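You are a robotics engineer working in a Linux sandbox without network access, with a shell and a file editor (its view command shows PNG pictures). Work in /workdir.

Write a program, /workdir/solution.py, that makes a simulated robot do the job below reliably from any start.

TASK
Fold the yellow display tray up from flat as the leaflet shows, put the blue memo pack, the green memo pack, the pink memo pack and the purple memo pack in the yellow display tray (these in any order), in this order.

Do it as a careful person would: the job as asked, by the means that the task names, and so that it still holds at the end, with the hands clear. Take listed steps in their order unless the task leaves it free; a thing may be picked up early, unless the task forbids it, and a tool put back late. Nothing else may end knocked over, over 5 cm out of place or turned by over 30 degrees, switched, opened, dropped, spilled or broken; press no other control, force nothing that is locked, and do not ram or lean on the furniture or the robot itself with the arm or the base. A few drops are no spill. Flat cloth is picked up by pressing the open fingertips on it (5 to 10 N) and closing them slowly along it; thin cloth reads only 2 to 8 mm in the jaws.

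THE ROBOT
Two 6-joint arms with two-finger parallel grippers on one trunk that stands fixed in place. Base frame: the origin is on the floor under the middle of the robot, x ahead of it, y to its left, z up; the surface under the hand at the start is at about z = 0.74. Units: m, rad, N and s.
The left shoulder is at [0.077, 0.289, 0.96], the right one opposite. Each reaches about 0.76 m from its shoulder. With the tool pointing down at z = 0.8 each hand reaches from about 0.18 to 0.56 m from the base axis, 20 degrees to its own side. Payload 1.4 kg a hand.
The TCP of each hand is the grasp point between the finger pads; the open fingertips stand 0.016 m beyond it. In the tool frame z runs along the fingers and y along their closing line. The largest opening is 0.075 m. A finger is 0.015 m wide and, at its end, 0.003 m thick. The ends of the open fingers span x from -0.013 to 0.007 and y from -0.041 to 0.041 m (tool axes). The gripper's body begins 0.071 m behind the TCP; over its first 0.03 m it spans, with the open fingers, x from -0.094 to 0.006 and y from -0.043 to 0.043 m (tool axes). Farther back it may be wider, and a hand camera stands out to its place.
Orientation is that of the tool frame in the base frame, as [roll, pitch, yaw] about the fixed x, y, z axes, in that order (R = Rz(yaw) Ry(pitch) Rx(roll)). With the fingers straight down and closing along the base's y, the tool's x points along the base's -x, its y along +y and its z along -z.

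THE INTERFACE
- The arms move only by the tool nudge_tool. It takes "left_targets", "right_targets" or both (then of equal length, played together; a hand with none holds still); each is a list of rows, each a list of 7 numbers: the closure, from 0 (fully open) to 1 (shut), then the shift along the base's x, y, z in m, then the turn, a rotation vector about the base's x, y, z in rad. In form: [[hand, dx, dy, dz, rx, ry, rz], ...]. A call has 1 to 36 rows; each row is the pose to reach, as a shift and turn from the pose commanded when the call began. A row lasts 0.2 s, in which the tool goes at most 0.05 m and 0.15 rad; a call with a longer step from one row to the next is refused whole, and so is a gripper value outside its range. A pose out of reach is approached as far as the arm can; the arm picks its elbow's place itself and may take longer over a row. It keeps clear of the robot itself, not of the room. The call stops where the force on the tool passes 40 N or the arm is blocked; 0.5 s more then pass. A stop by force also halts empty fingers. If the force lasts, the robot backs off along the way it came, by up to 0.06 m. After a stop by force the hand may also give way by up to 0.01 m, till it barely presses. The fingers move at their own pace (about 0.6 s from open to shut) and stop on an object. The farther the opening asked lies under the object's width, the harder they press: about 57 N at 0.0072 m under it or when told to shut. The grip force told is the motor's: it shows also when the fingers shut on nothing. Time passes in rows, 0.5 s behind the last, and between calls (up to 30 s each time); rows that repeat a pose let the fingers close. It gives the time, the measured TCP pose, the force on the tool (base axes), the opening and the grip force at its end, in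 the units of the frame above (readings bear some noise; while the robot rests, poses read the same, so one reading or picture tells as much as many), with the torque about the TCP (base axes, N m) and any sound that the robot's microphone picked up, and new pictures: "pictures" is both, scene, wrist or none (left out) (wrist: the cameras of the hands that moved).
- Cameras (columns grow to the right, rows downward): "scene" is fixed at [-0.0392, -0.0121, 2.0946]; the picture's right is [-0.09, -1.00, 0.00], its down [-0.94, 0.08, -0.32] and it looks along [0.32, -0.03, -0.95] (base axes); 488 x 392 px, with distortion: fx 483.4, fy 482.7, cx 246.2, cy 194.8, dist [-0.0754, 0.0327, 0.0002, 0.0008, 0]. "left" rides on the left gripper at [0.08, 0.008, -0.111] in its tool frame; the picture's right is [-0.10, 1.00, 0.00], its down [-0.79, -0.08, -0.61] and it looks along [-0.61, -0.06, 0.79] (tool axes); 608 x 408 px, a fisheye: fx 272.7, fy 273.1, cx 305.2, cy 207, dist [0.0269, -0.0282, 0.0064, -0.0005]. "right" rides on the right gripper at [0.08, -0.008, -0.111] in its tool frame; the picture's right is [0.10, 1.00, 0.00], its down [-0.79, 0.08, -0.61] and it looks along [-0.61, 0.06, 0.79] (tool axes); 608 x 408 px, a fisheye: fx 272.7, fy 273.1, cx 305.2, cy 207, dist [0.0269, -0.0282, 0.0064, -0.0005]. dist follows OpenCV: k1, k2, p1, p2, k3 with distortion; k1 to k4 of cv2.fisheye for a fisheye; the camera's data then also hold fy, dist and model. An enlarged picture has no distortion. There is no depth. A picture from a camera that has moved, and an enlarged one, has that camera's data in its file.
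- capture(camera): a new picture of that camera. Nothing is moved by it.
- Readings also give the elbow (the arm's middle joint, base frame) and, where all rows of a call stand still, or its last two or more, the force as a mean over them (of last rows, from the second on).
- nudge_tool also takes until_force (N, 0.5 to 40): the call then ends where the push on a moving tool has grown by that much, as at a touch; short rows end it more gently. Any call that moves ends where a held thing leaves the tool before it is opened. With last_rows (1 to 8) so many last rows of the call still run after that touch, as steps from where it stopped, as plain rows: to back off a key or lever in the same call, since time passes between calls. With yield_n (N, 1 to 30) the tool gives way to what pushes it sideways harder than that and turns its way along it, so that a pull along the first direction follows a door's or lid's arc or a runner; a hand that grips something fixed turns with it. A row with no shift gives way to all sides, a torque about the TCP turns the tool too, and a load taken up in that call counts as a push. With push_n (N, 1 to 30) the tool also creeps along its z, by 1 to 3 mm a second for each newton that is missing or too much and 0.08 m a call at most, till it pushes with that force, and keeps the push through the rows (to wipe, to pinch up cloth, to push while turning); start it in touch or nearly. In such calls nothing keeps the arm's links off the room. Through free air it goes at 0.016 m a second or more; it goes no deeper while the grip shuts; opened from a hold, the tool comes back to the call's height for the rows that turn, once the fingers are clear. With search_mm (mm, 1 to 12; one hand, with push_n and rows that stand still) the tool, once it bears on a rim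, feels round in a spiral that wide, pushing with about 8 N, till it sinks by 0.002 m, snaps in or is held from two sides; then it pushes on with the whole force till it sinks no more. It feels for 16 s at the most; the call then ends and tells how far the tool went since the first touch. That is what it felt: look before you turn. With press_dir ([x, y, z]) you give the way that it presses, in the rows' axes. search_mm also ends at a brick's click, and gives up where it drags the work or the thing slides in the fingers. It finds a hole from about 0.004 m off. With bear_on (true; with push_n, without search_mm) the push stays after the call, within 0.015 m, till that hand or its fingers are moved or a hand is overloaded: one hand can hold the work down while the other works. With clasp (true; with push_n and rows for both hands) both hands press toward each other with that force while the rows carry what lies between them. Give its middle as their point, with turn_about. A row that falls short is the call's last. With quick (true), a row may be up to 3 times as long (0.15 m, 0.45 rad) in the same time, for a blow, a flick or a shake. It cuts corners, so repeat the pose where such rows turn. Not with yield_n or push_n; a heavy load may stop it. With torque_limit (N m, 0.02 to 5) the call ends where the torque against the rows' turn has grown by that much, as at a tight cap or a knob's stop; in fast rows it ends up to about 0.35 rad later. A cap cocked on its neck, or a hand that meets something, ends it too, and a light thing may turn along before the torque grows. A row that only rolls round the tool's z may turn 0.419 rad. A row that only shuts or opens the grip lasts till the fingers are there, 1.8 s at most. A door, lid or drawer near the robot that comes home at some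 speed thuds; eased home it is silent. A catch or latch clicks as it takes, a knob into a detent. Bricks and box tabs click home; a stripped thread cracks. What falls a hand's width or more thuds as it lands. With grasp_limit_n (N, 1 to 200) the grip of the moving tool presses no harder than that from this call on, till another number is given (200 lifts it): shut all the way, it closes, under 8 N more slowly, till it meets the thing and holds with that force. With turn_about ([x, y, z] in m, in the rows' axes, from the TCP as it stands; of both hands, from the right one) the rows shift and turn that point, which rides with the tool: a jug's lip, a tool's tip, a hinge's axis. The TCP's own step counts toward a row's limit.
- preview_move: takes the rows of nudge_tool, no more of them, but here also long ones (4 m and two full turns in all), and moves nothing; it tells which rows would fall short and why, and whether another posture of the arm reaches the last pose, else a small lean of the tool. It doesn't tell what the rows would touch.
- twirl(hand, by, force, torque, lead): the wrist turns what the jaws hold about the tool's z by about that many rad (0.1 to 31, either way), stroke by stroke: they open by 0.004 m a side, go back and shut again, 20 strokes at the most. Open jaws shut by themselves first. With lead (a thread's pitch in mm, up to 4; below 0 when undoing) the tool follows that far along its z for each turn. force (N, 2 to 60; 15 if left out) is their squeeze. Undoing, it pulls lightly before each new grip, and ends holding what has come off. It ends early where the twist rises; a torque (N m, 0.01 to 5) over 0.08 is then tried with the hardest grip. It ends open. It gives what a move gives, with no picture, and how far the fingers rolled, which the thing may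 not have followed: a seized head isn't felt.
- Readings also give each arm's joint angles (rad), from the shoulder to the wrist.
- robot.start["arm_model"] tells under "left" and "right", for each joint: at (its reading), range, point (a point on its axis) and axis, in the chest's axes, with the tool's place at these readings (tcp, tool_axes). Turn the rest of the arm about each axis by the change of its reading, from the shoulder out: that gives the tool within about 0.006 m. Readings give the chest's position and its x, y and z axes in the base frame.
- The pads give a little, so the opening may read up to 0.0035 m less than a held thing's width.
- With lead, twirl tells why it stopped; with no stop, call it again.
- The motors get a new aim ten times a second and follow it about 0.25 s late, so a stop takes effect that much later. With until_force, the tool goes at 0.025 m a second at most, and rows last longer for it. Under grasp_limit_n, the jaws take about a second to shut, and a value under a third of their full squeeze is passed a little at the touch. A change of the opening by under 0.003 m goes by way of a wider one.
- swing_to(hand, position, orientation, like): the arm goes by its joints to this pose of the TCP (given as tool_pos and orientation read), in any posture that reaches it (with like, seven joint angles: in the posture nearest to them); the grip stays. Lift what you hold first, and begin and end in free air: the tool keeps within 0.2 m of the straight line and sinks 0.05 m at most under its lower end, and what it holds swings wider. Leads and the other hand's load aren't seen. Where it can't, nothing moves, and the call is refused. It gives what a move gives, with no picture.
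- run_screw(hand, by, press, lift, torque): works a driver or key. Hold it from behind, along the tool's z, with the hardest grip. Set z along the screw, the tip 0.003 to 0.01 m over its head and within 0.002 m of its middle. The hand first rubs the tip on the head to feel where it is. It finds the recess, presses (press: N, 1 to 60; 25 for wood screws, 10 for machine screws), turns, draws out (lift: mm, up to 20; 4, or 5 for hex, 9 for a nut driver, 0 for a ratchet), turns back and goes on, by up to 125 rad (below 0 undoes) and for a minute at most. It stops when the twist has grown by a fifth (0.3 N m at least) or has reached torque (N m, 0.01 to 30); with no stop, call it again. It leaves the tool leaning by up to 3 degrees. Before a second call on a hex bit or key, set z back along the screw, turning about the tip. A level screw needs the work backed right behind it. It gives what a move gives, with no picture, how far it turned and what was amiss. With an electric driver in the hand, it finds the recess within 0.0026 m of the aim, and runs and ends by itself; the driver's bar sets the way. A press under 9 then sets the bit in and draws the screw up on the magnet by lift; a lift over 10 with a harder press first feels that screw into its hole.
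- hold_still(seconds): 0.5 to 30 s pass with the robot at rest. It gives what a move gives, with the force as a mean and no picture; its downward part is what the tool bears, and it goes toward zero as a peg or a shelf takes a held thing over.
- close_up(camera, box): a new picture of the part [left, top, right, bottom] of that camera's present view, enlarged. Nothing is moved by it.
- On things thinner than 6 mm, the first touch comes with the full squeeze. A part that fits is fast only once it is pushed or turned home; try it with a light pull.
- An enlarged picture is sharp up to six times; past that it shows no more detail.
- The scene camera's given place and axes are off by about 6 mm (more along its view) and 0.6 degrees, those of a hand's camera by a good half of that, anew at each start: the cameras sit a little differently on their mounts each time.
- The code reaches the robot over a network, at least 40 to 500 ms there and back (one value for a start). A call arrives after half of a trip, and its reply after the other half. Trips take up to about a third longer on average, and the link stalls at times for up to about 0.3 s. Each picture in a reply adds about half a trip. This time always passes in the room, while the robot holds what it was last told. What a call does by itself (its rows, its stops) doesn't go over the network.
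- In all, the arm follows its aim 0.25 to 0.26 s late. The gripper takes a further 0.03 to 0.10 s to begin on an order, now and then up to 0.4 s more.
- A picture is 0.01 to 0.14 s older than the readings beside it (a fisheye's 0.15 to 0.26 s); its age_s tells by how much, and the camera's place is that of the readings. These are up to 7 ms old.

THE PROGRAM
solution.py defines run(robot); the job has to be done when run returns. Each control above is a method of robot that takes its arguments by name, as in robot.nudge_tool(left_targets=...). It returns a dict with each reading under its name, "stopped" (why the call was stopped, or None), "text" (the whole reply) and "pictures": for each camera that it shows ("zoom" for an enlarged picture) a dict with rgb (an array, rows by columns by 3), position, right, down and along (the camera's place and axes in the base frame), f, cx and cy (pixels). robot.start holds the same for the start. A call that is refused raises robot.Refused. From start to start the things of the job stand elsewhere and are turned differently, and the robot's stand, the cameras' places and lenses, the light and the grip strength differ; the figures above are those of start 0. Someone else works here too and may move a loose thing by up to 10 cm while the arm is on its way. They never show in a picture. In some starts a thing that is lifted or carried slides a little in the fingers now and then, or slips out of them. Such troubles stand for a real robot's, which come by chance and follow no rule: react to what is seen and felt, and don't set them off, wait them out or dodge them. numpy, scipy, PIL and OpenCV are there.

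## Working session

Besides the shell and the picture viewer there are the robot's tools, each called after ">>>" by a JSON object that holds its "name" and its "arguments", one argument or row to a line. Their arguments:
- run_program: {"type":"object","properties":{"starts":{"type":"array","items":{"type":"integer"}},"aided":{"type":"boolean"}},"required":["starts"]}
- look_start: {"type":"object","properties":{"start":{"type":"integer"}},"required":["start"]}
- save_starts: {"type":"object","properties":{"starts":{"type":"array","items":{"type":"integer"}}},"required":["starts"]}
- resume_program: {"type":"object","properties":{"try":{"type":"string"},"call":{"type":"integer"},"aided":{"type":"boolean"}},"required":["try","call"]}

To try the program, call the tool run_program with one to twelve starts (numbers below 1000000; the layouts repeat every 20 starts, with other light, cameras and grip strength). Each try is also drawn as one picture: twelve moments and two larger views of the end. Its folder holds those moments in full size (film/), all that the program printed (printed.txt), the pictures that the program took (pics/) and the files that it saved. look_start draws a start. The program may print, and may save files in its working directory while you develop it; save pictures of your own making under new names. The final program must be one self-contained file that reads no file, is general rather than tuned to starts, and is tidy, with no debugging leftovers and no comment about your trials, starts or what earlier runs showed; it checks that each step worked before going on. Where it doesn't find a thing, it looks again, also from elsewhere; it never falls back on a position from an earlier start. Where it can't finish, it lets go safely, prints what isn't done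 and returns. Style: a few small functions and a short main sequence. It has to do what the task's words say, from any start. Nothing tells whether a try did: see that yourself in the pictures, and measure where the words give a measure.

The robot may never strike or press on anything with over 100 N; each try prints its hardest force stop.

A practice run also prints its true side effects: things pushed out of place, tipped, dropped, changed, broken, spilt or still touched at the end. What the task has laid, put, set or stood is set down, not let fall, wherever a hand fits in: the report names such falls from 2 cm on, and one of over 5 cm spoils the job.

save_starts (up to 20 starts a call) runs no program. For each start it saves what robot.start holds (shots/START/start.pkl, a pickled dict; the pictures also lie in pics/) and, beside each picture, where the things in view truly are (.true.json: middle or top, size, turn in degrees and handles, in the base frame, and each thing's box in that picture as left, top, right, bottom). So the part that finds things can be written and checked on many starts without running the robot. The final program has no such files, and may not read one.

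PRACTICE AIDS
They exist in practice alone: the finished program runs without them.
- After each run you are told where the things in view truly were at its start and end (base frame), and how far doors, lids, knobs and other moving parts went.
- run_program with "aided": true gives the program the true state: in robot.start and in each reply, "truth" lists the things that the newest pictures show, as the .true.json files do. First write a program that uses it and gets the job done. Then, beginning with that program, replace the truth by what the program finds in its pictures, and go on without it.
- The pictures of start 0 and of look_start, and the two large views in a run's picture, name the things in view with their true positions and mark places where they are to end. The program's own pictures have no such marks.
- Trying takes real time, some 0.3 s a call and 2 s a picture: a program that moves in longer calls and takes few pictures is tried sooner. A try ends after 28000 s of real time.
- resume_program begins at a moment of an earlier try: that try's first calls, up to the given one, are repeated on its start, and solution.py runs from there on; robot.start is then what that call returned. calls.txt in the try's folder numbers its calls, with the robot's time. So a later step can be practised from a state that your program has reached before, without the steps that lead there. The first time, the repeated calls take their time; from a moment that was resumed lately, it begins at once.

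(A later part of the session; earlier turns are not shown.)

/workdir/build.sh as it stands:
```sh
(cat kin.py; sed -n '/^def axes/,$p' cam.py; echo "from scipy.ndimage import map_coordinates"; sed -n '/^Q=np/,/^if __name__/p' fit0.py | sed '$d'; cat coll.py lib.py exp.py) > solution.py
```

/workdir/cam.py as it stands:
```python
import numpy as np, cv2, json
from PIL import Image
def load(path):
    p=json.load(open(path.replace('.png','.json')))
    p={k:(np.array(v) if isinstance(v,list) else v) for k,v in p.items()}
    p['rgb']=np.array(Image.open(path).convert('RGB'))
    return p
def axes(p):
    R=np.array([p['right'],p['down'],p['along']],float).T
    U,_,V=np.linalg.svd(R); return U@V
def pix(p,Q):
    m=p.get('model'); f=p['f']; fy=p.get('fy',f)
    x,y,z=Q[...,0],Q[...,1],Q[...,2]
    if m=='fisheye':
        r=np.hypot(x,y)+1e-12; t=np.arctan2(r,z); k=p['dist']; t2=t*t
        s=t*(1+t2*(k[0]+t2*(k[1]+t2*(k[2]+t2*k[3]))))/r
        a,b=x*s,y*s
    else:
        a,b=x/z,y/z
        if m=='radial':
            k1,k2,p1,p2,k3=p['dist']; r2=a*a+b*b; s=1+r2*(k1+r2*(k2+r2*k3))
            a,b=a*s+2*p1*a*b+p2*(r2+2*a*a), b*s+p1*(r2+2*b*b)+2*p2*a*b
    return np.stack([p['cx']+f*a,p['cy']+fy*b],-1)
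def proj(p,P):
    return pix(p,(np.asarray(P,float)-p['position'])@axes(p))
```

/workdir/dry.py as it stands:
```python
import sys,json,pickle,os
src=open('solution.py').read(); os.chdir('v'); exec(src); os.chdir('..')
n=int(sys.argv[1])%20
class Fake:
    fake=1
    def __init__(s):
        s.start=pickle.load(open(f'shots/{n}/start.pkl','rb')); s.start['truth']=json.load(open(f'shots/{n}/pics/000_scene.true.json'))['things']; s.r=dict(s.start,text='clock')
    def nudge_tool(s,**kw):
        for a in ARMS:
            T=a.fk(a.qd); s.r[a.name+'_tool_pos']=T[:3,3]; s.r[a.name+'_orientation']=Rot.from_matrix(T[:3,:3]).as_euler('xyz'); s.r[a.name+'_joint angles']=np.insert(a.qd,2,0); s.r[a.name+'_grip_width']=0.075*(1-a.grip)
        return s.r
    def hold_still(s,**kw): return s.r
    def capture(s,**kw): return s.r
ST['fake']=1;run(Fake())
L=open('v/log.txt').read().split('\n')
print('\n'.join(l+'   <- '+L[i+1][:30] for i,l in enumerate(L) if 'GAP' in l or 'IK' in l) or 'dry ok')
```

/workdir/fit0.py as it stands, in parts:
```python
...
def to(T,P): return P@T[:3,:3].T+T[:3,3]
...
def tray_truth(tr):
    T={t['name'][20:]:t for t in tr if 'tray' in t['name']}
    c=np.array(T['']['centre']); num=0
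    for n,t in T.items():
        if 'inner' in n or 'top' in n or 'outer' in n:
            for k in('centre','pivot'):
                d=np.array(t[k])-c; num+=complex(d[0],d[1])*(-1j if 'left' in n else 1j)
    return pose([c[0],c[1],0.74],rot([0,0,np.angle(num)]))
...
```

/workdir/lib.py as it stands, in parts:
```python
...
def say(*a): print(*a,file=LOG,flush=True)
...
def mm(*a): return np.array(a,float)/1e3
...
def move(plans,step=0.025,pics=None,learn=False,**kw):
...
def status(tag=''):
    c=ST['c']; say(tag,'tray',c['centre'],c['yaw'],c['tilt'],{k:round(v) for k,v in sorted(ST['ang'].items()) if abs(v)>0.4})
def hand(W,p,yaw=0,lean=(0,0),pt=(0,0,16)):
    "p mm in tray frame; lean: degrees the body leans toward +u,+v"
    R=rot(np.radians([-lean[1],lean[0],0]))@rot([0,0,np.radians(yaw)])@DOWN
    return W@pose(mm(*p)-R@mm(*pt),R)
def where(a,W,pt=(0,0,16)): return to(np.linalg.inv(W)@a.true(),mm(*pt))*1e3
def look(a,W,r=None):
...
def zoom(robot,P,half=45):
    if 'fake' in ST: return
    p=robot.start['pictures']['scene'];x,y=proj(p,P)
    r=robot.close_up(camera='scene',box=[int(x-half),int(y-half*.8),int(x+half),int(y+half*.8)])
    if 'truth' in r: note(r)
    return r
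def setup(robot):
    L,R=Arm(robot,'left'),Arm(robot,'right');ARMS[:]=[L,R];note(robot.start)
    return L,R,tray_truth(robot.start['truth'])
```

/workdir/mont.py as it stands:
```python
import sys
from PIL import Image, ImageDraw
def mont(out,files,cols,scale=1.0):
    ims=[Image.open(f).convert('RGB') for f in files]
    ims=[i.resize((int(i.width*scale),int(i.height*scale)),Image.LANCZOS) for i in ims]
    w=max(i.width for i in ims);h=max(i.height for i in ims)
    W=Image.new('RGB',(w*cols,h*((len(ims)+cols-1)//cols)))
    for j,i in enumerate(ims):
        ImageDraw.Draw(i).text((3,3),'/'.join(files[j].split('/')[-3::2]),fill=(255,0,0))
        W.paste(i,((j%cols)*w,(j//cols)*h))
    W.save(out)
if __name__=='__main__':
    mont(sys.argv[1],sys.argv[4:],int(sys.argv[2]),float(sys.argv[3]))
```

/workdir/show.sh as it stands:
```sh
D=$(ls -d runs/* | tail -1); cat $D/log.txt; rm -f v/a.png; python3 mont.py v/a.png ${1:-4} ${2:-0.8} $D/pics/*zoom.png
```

```bash
cd /workdir; sh show.sh 4 0.7
```

```text
  look right 157 0.09 sd 0.9 [-116.2  -50.1   26.5] -> [-117.3  -53.2   21. ]
  look right 157 0.1 sd 0.7 [-116.4  -51.7    8.9] -> [-115.7  -51.1    8.5]
down [-156.5  -52.8   -1.1] [-78.7 -52.6   2.9] [-0.8 -2.4 13.7] 0.0749
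 tray [0.447, 0.046, 0.741] -110.0 0 {}
shut [-151.5  -53.    -0.7] [-82.7 -53.    1.7] [-3.6 -3.7 10.8] 0.0658
 tray [0.446, 0.047, 0.741] -110.0 0 {}
3 [-150.2  -52.3    4.1] [-83.8 -52.4   1.4] [-5.  -3.9 10.7] 0.0635
 tray [0.446, 0.047, 0.741] -110.0 0 {}
8 [-149.6  -51.7    9.7] [-83.8 -51.7   1.2] [-5.5 -4.  10.6] 0.0634
 tray [0.446, 0.047, 0.741] -110.0 0 {}
15 [-146.4  -50.4   17.8] [-84.2 -50.4   1.3] [-6.  -4.3 10.8] 0.0614
 tray [0.446, 0.047, 0.741] -110.0 0 {}
25 [-140.7  -48.8   28.3] [-84.  -48.8   1.6] [-6.2 -3.3 10.5] 0.0597
 tray [0.445, 0.047, 0.741] -110.0 0 {}
  IK short right [339.3  31.8 773.3] [ 41.6  76.5  36.5  82.5  59.7 -33.6]
35 [-133.5  -48.5   35.1] [-84.1 -46.7   2.6] [3.6 5.  8.5] 0.0562
 tray [0.445, 0.048, 0.741] -110.0 0 {}
  IK short right [338.   32.3 774.3] [ 41.7  86.9  15.3  88.   59.7 -33.4]
open [-127.    -8.    34.8] [-59.9  -1.2  -3.5] [3.2 2.8 8. ] 0.0746
 tray [0.457, 0.055, 0.741] -111.0 0 {}
  IK short right [332.4  34.3 788. ] [ 42.3  81.4  23.3  88.   59.5 -32.8]
up [-120.1  -15.8   89. ] [-51.1  -6.8  53.7] [ 0.9  1.3 -1.8] 0.075
 tray [0.455, 0.05, 0.741] -110.0 0 {}
wait [-120.1  -15.8   89. ] [-51.1  -6.8  53.7] [ 0.9  1.3 -1.8] 0.075
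 tray [0.455, 0.05, 0.741] -110.0 0 {}
```

View /workdir/v/a.png

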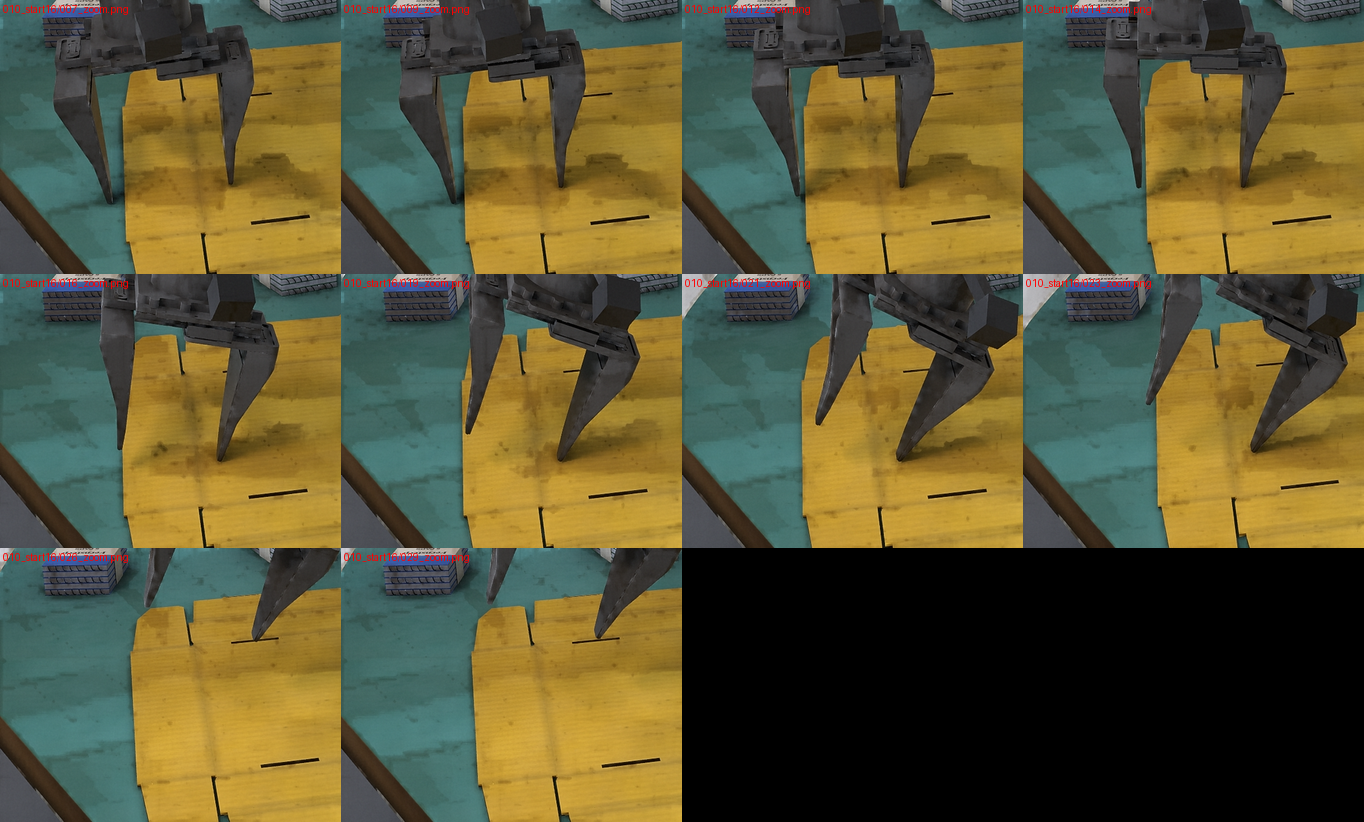

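```bash
cd /workdir; cat > exp.py <<'E'
def run(robot):
    L,R,W=setup(robot)
    def K(u,z,w,lean,f=0): return (hand(W,(u,-50,z),90,(lean,-5),(0,-w/2-1.5,16)),1-w/75,(0,0,-f))
    def rep(t):
        w=R.width*500+1.5;say(t,where(R,W,(0,w,16)),where(R,W,(0,-w,16)),R.F,R.width,r['right_gripper_force']); zoom(robot,P,42);status()
    P=to(W,mm(-115,-50,15))
    move({L:[hand(W,(-100,300,200))],R:[K(-75,30,75,-3)]},learn=True)
    look(R,W)
    move({R:[K(-74,12,75,-3)]},0.01,learn=True)
    look(R,W)
    r=move({R:[K(-74,3,75,-3),K(-74,3,75,-3,12)]},0.005)
    r=move({R:[K(-80,3,63,-3,12)]},0.002);rep('shut')
    r=move({R:[K(-84,3,58,-3,12)]},0.002);rep('shut')
    for lean,w in((0,54.5),(4,51),(10,47.5),(18,44),(20,35),(10,20),(0,3)):
        r=move({R:[K(max(-95,-84-(58-w)),3,w,lean,12)]},0.004);rep(lean)
    r=move({R:[K(-65,10,75,0,0)]},0.005);rep('open')
    move({R:[K(-65,80,75,0,0)]},0.01);rep('up')
    robot.hold_still(seconds=20);rep('wait')
E
sh build.sh; python3 dry.py 16
```

```text
dry ok
```

>>> {"name": "run_program", "arguments": {
  "starts": [16],
  "aided": true
}}

```text
start 16: the program ran to its end; ended at 48 s after 29 calls; force stops 0; side effects: none; picture: runs/011_start16/film.png
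truly, at the start (base frame, m): yellow display tray middle [0.447, 0.046, 0.741], turned -110.0 degrees; blue memo pack middle [0.389, 0.402, 0.754], turned 148.0 degrees; yellow display tray inside top [0.451, 0.045, 0.743], turned -110.0 degrees; green memo pack middle [0.572, 0.364, 0.754], turned 176.0 degrees; pink memo pack middle [0.42, -0.288, 0.754], turned 175.0 degrees; purple memo pack middle [0.597, -0.352, 0.754], turned 61.0 degrees; yellow display tray left front ear middle [0.387, 0.238, 0.741], turned to 0.0 degrees (shut 90.0, open 0.0); yellow display tray front wall middle [0.331, 0.088, 0.741], turned to 0.0 degrees (shut 90.0, open 0.0); yellow display tray right front ear middle [0.278, -0.063, 0.741], turned to 0.0 degrees (shut 90.0, open 0.0); yellow display tray right inner wall middle [0.38, -0.139, 0.741], turned to 0.0 degrees (shut 90.0, open 0.0); yellow display tray right wall top middle [0.389, -0.113, 0.741], turned to 0.0 degrees (shut 90.0, open 0.0); yellow display tray right outer wall middle [0.398, -0.088, 0.741], turned to 0.0 degrees (shut 90.0, open 0.0); yellow display tray left outer wall middle [0.495, 0.181, 0.741], turned to 0.0 degrees (shut 90.0, open 0.0); yellow display tray left wall top middle [0.505, 0.206, 0.741], turned to 0.0 degrees (shut 90.0, open 0.0); yellow display tray left inner wall middle [0.514, 0.232, 0.741], turned to 0.0 degrees (shut 90.0, open 0.0); yellow display tray right back ear middle [0.507, -0.145, 0.741], turned to 0.0 degrees (shut 90.0, open 0.0)
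truly, at the end (base frame, m): yellow display tray middle [0.462, 0.041, 0.741], turned -110.0 degrees; blue memo pack middle [0.389, 0.402, 0.754], turned 148.0 degrees; yellow display tray inside top [0.466, 0.04, 0.743], turned -110.0 degrees; green memo pack middle [0.572, 0.364, 0.754], turned 176.0 degrees; pink memo pack middle [0.42, -0.288, 0.754], turned 175.0 degrees; purple memo pack middle [0.597, -0.352, 0.754], turned 61.0 degrees; yellow display tray front wall middle [0.346, 0.083, 0.742], turned to 0.1 degrees (shut 90.0, open 0.0); yellow display tray right front ear middle [0.294, -0.068, 0.742], turned to 0.1 degrees (shut 90.0, open 0.0); yellow display tray right outer wall middle [0.414, -0.093, 0.742], turned to 0.1 degrees (shut 90.0, open 0.0); yellow display tray right wall top middle [0.405, -0.119, 0.742], turned to -0.0 degrees (shut 90.0, open 0.0); yellow display tray right inner wall middle [0.396, -0.144, 0.742], turned to -0.0 degrees (shut 90.0, open 0.0); yellow display tray left front ear middle [0.401, 0.233, 0.742], turned to 0.1 degrees (shut 90.0, open 0.0); yellow display tray left outer wall middle [0.51, 0.176, 0.742], turned to 0.1 degrees (shut 90.0, open 0.0); yellow display tray left inner wall middle [0.528, 0.227, 0.742], turned to -0.0 degrees (shut 90.0, open 0.0); yellow display tray left wall top middle [0.519, 0.201, 0.742], turned to -0.0 degrees (shut 90.0, open 0.0); yellow display tray back wall middle [0.578, 0.0, 0.741], turned to -0.0 degrees (shut 90.0, open 0.0)
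truly, parts that move: yellow display tray left front ear turns from 90 (shut) to 0 (open) degrees: 0 at the start, 0 to 0.1 on the way, 0.1 at the end; yellow display tray front wall turns from 90 (shut) to 0 (open) degrees: 0 at the start, 0 to 5.1 on the way, 0.1 at the end; yellow display tray right front ear turns from 90 (shut) to 0 (open) degrees: 0 at the start, 0 to 0.1 on the way, 0.1 at the end; yellow display tray right inner wall turns from 90 (shut) to 0 (open) degrees: 0 at the start, 0 to 0 on the way, -0 at the end; yellow display tray right wall top turns from 90 (shut) to 0 (open) degrees: 0 at the start, 0 to 0 on the way, -0 at the end; yellow display tray right outer wall turns from 90 (shut) to 0 (open) degrees: 0 at the start, 0 to 0.2 on the way, 0.1 at the end; yellow display tray left outer wall turns from 90 (shut) to 0 (open) degrees: 0 at the start, 0 to 0.1 on the way, 0.1 at the end; yellow display tray left wall top turns from 90 (shut) to 0 (open) degrees: 0 at the start, 0 to 0 on the way, -0 at the end
```

```bash
cd /workdir; sh show.sh 4 0.7
```

```text
  look right 156 0.11 sd 0.8 [-114.9  -49.8   26.9] -> [-115.7  -52.7   22.2]
  look right 158 0.11 sd 0.7 [-113.7  -51.9   10.5] -> [-113.1  -51.    10.3]
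shut [-148.   -53.1   -0.7] [-81.7 -53.4   1.8] [-4.3 -4.  14.3] 0.0634 4.4
 tray [0.445, 0.047, 0.741] -110.0 0 {}
shut [-148.9  -52.4    0.4] [-87.3 -52.2   3. ] [ 2.3  4.7 10.1] 0.0586 0.9
 tray [0.445, 0.047, 0.741] -110.0 0 {}
0 [-146.8  -53.1    0.5] [-88.6 -53.    1.4] [-4.5 -2.8 12.6] 0.0552 4.2
 tray [0.446, 0.047, 0.741] -110.0 0 {'fw': 1}
4 [-146.   -52.7    3.9] [-90.8 -52.4   1.3] [-5.  -3.1 13. ] 0.0522 5.4
 tray [0.447, 0.047, 0.741] -110.0 0 {'fw': 5}
10 [-143.8  -52.1    9.2] [-94.5 -51.6   1.5] [-4.7 -2.8 12.9] 0.0469 0.2
 tray [0.448, 0.047, 0.742] -110.0 0 {'fw': 1}
18 [-140.2  -51.4   15.8] [-95.4 -50.9   1.6] [-5.  -3.1 13.3] 0.044 0.1
 tray [0.447, 0.047, 0.742] -110.0 0 {'fw': 1}
20 [-132.9  -50.7   14. ] [-97.9 -50.2   1.6] [-5.  -3.1 13.2] 0.0341 0.1
 tray [0.445, 0.047, 0.742] -110.0 0 {'fw': 1}
10 [-124.   -50.4    6.8] [-101.4  -50.2    2.4] [3.1 4.5 9.2] 0.02 0.0
 tray [0.443, 0.047, 0.742] -111.0 0 {'fw': 1}
0 [-109.4  -50.9    2.7] [-103.7  -50.9    2.6] [2.4 4.3 9.6] 0.0027 0.0
 tray [0.442, 0.048, 0.742] -111.0 0 {}
open [-145.9  -53.2    6. ] [-68.2 -53.3   5.4] [ 2.1  2.9 -2.4] 0.0747 0.1
 tray [0.462, 0.041, 0.741] -110.0 0 {}
up [-141.2  -51.7   78.5] [-63.5 -51.6  78.6] [ 0.2  0.2 -2.1] 0.0747 0.1
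 tray [0.462, 0.041, 0.741] -110.0 0 {}
wait [-141.2  -51.7   78.5] [-63.5 -51.6  78.6] [ 0.2  0.2 -2.1] 0.0747 0.1
 tray [0.462, 0.041, 0.741] -110.0 0 {}
```

View /workdir/v/a.png

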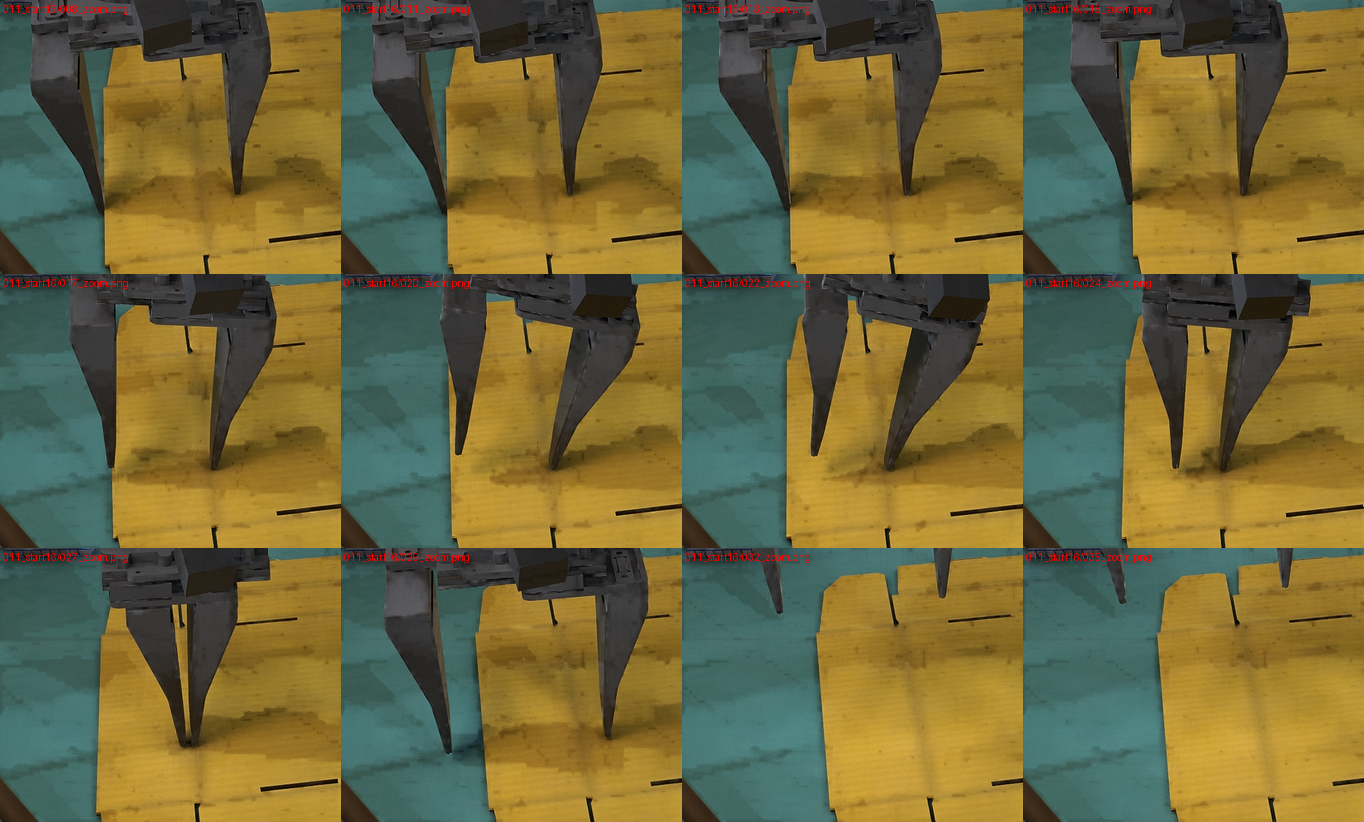

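```bash
cd /workdir; cat > exp.py <<'E'
def run(robot):
    L,R,W=setup(robot)
    def K(u,z,w,lean,f=0,g=None): return (hand(W,(u,-50,z),90,(lean,-3),(0,-w/2-1.5,16)),1-w/75 if g is None else g,(0,0,-f))
    def rep(t):
        w=R.width*500+1.5;say(t,where(R,W,(0,w,16)),where(R,W,(0,-w,16)),R.F,R.width,r['right_gripper_force']); z=zoom(robot,P,42);status(); return z
    P=to(W,mm(-115,-50,15))
    move({L:[hand(W,(-100,300,200))],R:[K(-75,30,75,-3)]},learn=True)
    for press,sq in((22,10),(28,16)):
        look(R,W)
        move({R:[K(-75,12,75,-3)]},0.01,learn=True)
        look(R,W)
        r=move({R:[K(-75,3,75,-2),K(-75,3,75,-2,press)]},0.005)
        R.grip=1
        r=move({R:[K(-77,3,68,-2,press,1)]*6},0.002,grasp_limit_n=sq);rep('shut')
        w=R.width*1e3; u=where(R,W,(0,-w/2-1.5,16))[0]
        r=move({R:[K(u,3,w,8,press,1)]},0.005);rep('8')
        r=move({R:[K(u,3,w,18,press,1)]},0.005);rep('18')
        r=move({R:[K(u,3,w,27,press,1)]},0.005);rep('27')
        r=move({R:[K(u,3,75,25,press/3),K(u,8,75,25),K(-75,60,75,0)]},0.01,grasp_limit_n=200);z=rep('up')
        W=tray_truth(robot.capture(camera='scene')['truth'])
    robot.hold_still(seconds=20);rep('wait')
E
sh build.sh; python3 dry.py 16
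```

```text
dry ok
```

>>> {"name": "run_program", "arguments": {
  "starts": [16],
  "aided": true
}}

```text
start 16: the program ran to its end; ended at 60 s after 33 calls; force stops 0; side effects: none; picture: runs/012_start16/film.png
truly, at the start (base frame, m): yellow display tray middle [0.447, 0.046, 0.741], turned -110.0 degrees; blue memo pack middle [0.389, 0.402, 0.754], turned 148.0 degrees; yellow display tray inside top [0.451, 0.045, 0.743], turned -110.0 degrees; green memo pack middle [0.572, 0.364, 0.754], turned 176.0 degrees; pink memo pack middle [0.42, -0.288, 0.754], turned 175.0 degrees; purple memo pack middle [0.597, -0.352, 0.754], turned 61.0 degrees; yellow display tray left front ear middle [0.387, 0.238, 0.741], turned to 0.0 degrees (shut 90.0, open 0.0); yellow display tray front wall middle [0.331, 0.088, 0.741], turned to 0.0 degrees (shut 90.0, open 0.0); yellow display tray right front ear middle [0.278, -0.063, 0.741], turned to 0.0 degrees (shut 90.0, open 0.0); yellow display tray right inner wall middle [0.38, -0.139, 0.741], turned to 0.0 degrees (shut 90.0, open 0.0); yellow display tray right wall top middle [0.389, -0.113, 0.741], turned to 0.0 degrees (shut 90.0, open 0.0); yellow display tray right outer wall middle [0.398, -0.088, 0.741], turned to 0.0 degrees (shut 90.0, open 0.0); yellow display tray left outer wall middle [0.495, 0.181, 0.741], turned to 0.0 degrees (shut 90.0, open 0.0); yellow display tray left wall top middle [0.505, 0.206, 0.741], turned to 0.0 degrees (shut 90.0, open 0.0); yellow display tray left inner wall middle [0.514, 0.232, 0.741], turned to 0.0 degrees (shut 90.0, open 0.0); yellow display tray right back ear middle [0.507, -0.145, 0.741], turned to 0.0 degrees (shut 90.0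, open 0.0)
truly, at the end (base frame, m): yellow display tray middle [0.439, 0.052, 0.741], turned -110.0 degrees; blue memo pack middle [0.389, 0.402, 0.754], turned 148.0 degrees; yellow display tray inside top [0.442, 0.05, 0.743], turned -110.0 degrees; green memo pack middle [0.572, 0.364, 0.754], turned 176.0 degrees; pink memo pack middle [0.42, -0.288, 0.754], turned 175.0 degrees; purple memo pack middle [0.597, -0.352, 0.754], turned 61.0 degrees; yellow display tray front wall middle [0.323, 0.093, 0.742], turned to 0.1 degrees (shut 90.0, open 0.0); yellow display tray right front ear middle [0.27, -0.058, 0.742], turned to 0.3 degrees (shut 90.0, open 0.0); yellow display tray right outer wall middle [0.39, -0.082, 0.742], turned to 0.2 degrees (shut 90.0, open 0.0); yellow display tray right wall top middle [0.381, -0.108, 0.742], turned to -0.0 degrees (shut 90.0, open 0.0); yellow display tray right inner wall middle [0.372, -0.134, 0.742], turned to -0.0 degrees (shut 90.0, open 0.0); yellow display tray left front ear middle [0.378, 0.243, 0.742], turned to 0.0 degrees (shut 90.0, open 0.0); yellow display tray left outer wall middle [0.487, 0.186, 0.742], turned to 0.1 degrees (shut 90.0, open 0.0); yellow display tray back wall middle [0.554, 0.01, 0.742], turned to 0.0 degrees (shut 90.0, open 0.0); yellow display tray left inner wall middle [0.505, 0.237, 0.742], turned to -0.0 degrees (shut 90.0, open 0.0); yellow display tray left wall top middle [0.496, 0.211, 0.742], turned to -0.0 degrees (shut 90.0, open 0.0)
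truly, parts that move: yellow display tray left front ear turns from 90 (shut) to 0 (open) degrees: 0 at the start, 0 to 0 on the way, 0 at the end; yellow display tray front wall turns from 90 (shut) to 0 (open) degrees: 0 at the start, 0 to 9.3 on the way, 0.1 at the end; yellow display tray right front ear turns from 90 (shut) to 0 (open) degrees: 0 at the start, 0 to 0.3 on the way, 0.3 at the end; yellow display tray right inner wall turns from 90 (shut) to 0 (open) degrees: 0 at the start, 0 to 0 on the way, -0 at the end; yellow display tray right wall top turns from 90 (shut) to 0 (open) degrees: 0 at the start, 0 to 0 on the way, -0 at the end; yellow display tray right outer wall turns from 90 (shut) to 0 (open) degrees: 0 at the start, 0 to 0.2 on the way, 0.2 at the end; yellow display tray left outer wall turns from 90 (shut) to 0 (open) degrees: 0 at the start, 0 to 0.1 on the way, 0.1 at the end; yellow display tray left wall top turns from 90 (shut) to 0 (open) degrees: 0 at the start, 0 to 0 on the way, -0 at the end
```

```bash
cd /workdir; sh show.sh 4 0.7
```

```text
  look right 156 0.11 sd 0.8 [-115.3  -50.8   27. ] -> [-116.2  -53.7   22.2]
  look right 156 0.1 sd 0.8 [-113.7  -51.7    9.9] -> [-113.1  -51.     9.8]
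shut [-148.   -53.1   -0.3] [-78.8 -53.4   1.7] [-1.4  0.7 15.5] 0.0662 7.6
 tray [0.445, 0.047, 0.741] -110.0 0 {}
8 [-147.5  -53.4    6.9] [-79.  -53.3   0.4] [-5.9 -0.7 22.8] 0.0658 9.9
 tray [0.445, 0.047, 0.741] -110.0 0 {'fw': 9}
18 [-126.6  -52.4   13.3] [-80.7 -51.7   0.5] [-4.2 -1.9 22.7] 0.0446 0.0
 tray [0.444, 0.048, 0.741] -110.0 0 {}
27 [-103.6  -49.7    9.5] [-83.9 -49.1   1.1] [-2.7 -3.  21.3] 0.0184 0.0
 tray [0.442, 0.049, 0.741] -110.0 0 {}
up [-154.   -48.    61.2] [-76.  -48.   61.4] [ 4.3  5.6 -0.9] 0.075 0.2
 tray [0.445, 0.048, 0.741] -110.0 0 {}
  look right 180 0.15 sd 1.2 [-112.5  -49.1   61.3] -> [-114.5  -50.    60.9]
  look right 157 0.16 sd 0.8 [-113.2  -50.5    9.8] -> [-111.4  -49.7    9.5]
shut [-149.5  -55.2   -2.1] [-79.  -55.2  -0.3] [ 0.3  3.7 23. ] 0.0675 13.3
 tray [0.442, 0.049, 0.741] -110.0 0 {}
8 [-148.6  -53.7    4.4] [-78.7 -53.7  -1.1] [-6.6  0.1 28.4] 0.0672 14.7
 tray [0.442, 0.049, 0.741] -110.0 0 {'fw': 8}
18 [-126.1  -53.5   11.2] [-79.5 -52.8  -0.8] [-3.9 -0.7 28.6] 0.0451 0.0
 tray [0.442, 0.049, 0.741] -110.0 0 {}
27 [-99.1 -50.4   6.2] [-82.7 -49.8  -0.4] [-1.8 -2.3 27.2] 0.0147 0.1
 tray [0.44, 0.051, 0.741] -110.0 0 {}
up [-153.5  -48.2   61.2] [-75.5 -48.1  61.1] [ 4.1  5.  -0.4] 0.075 0.0
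 tray [0.439, 0.052, 0.741] -110.0 0 {}
wait [-146.5  -49.9   61.2] [-68.5 -49.8  61.1] [ 4.1  5.  -0.4] 0.075 0.0
 tray [0.439, 0.052, 0.741] -110.0 0 {}
```

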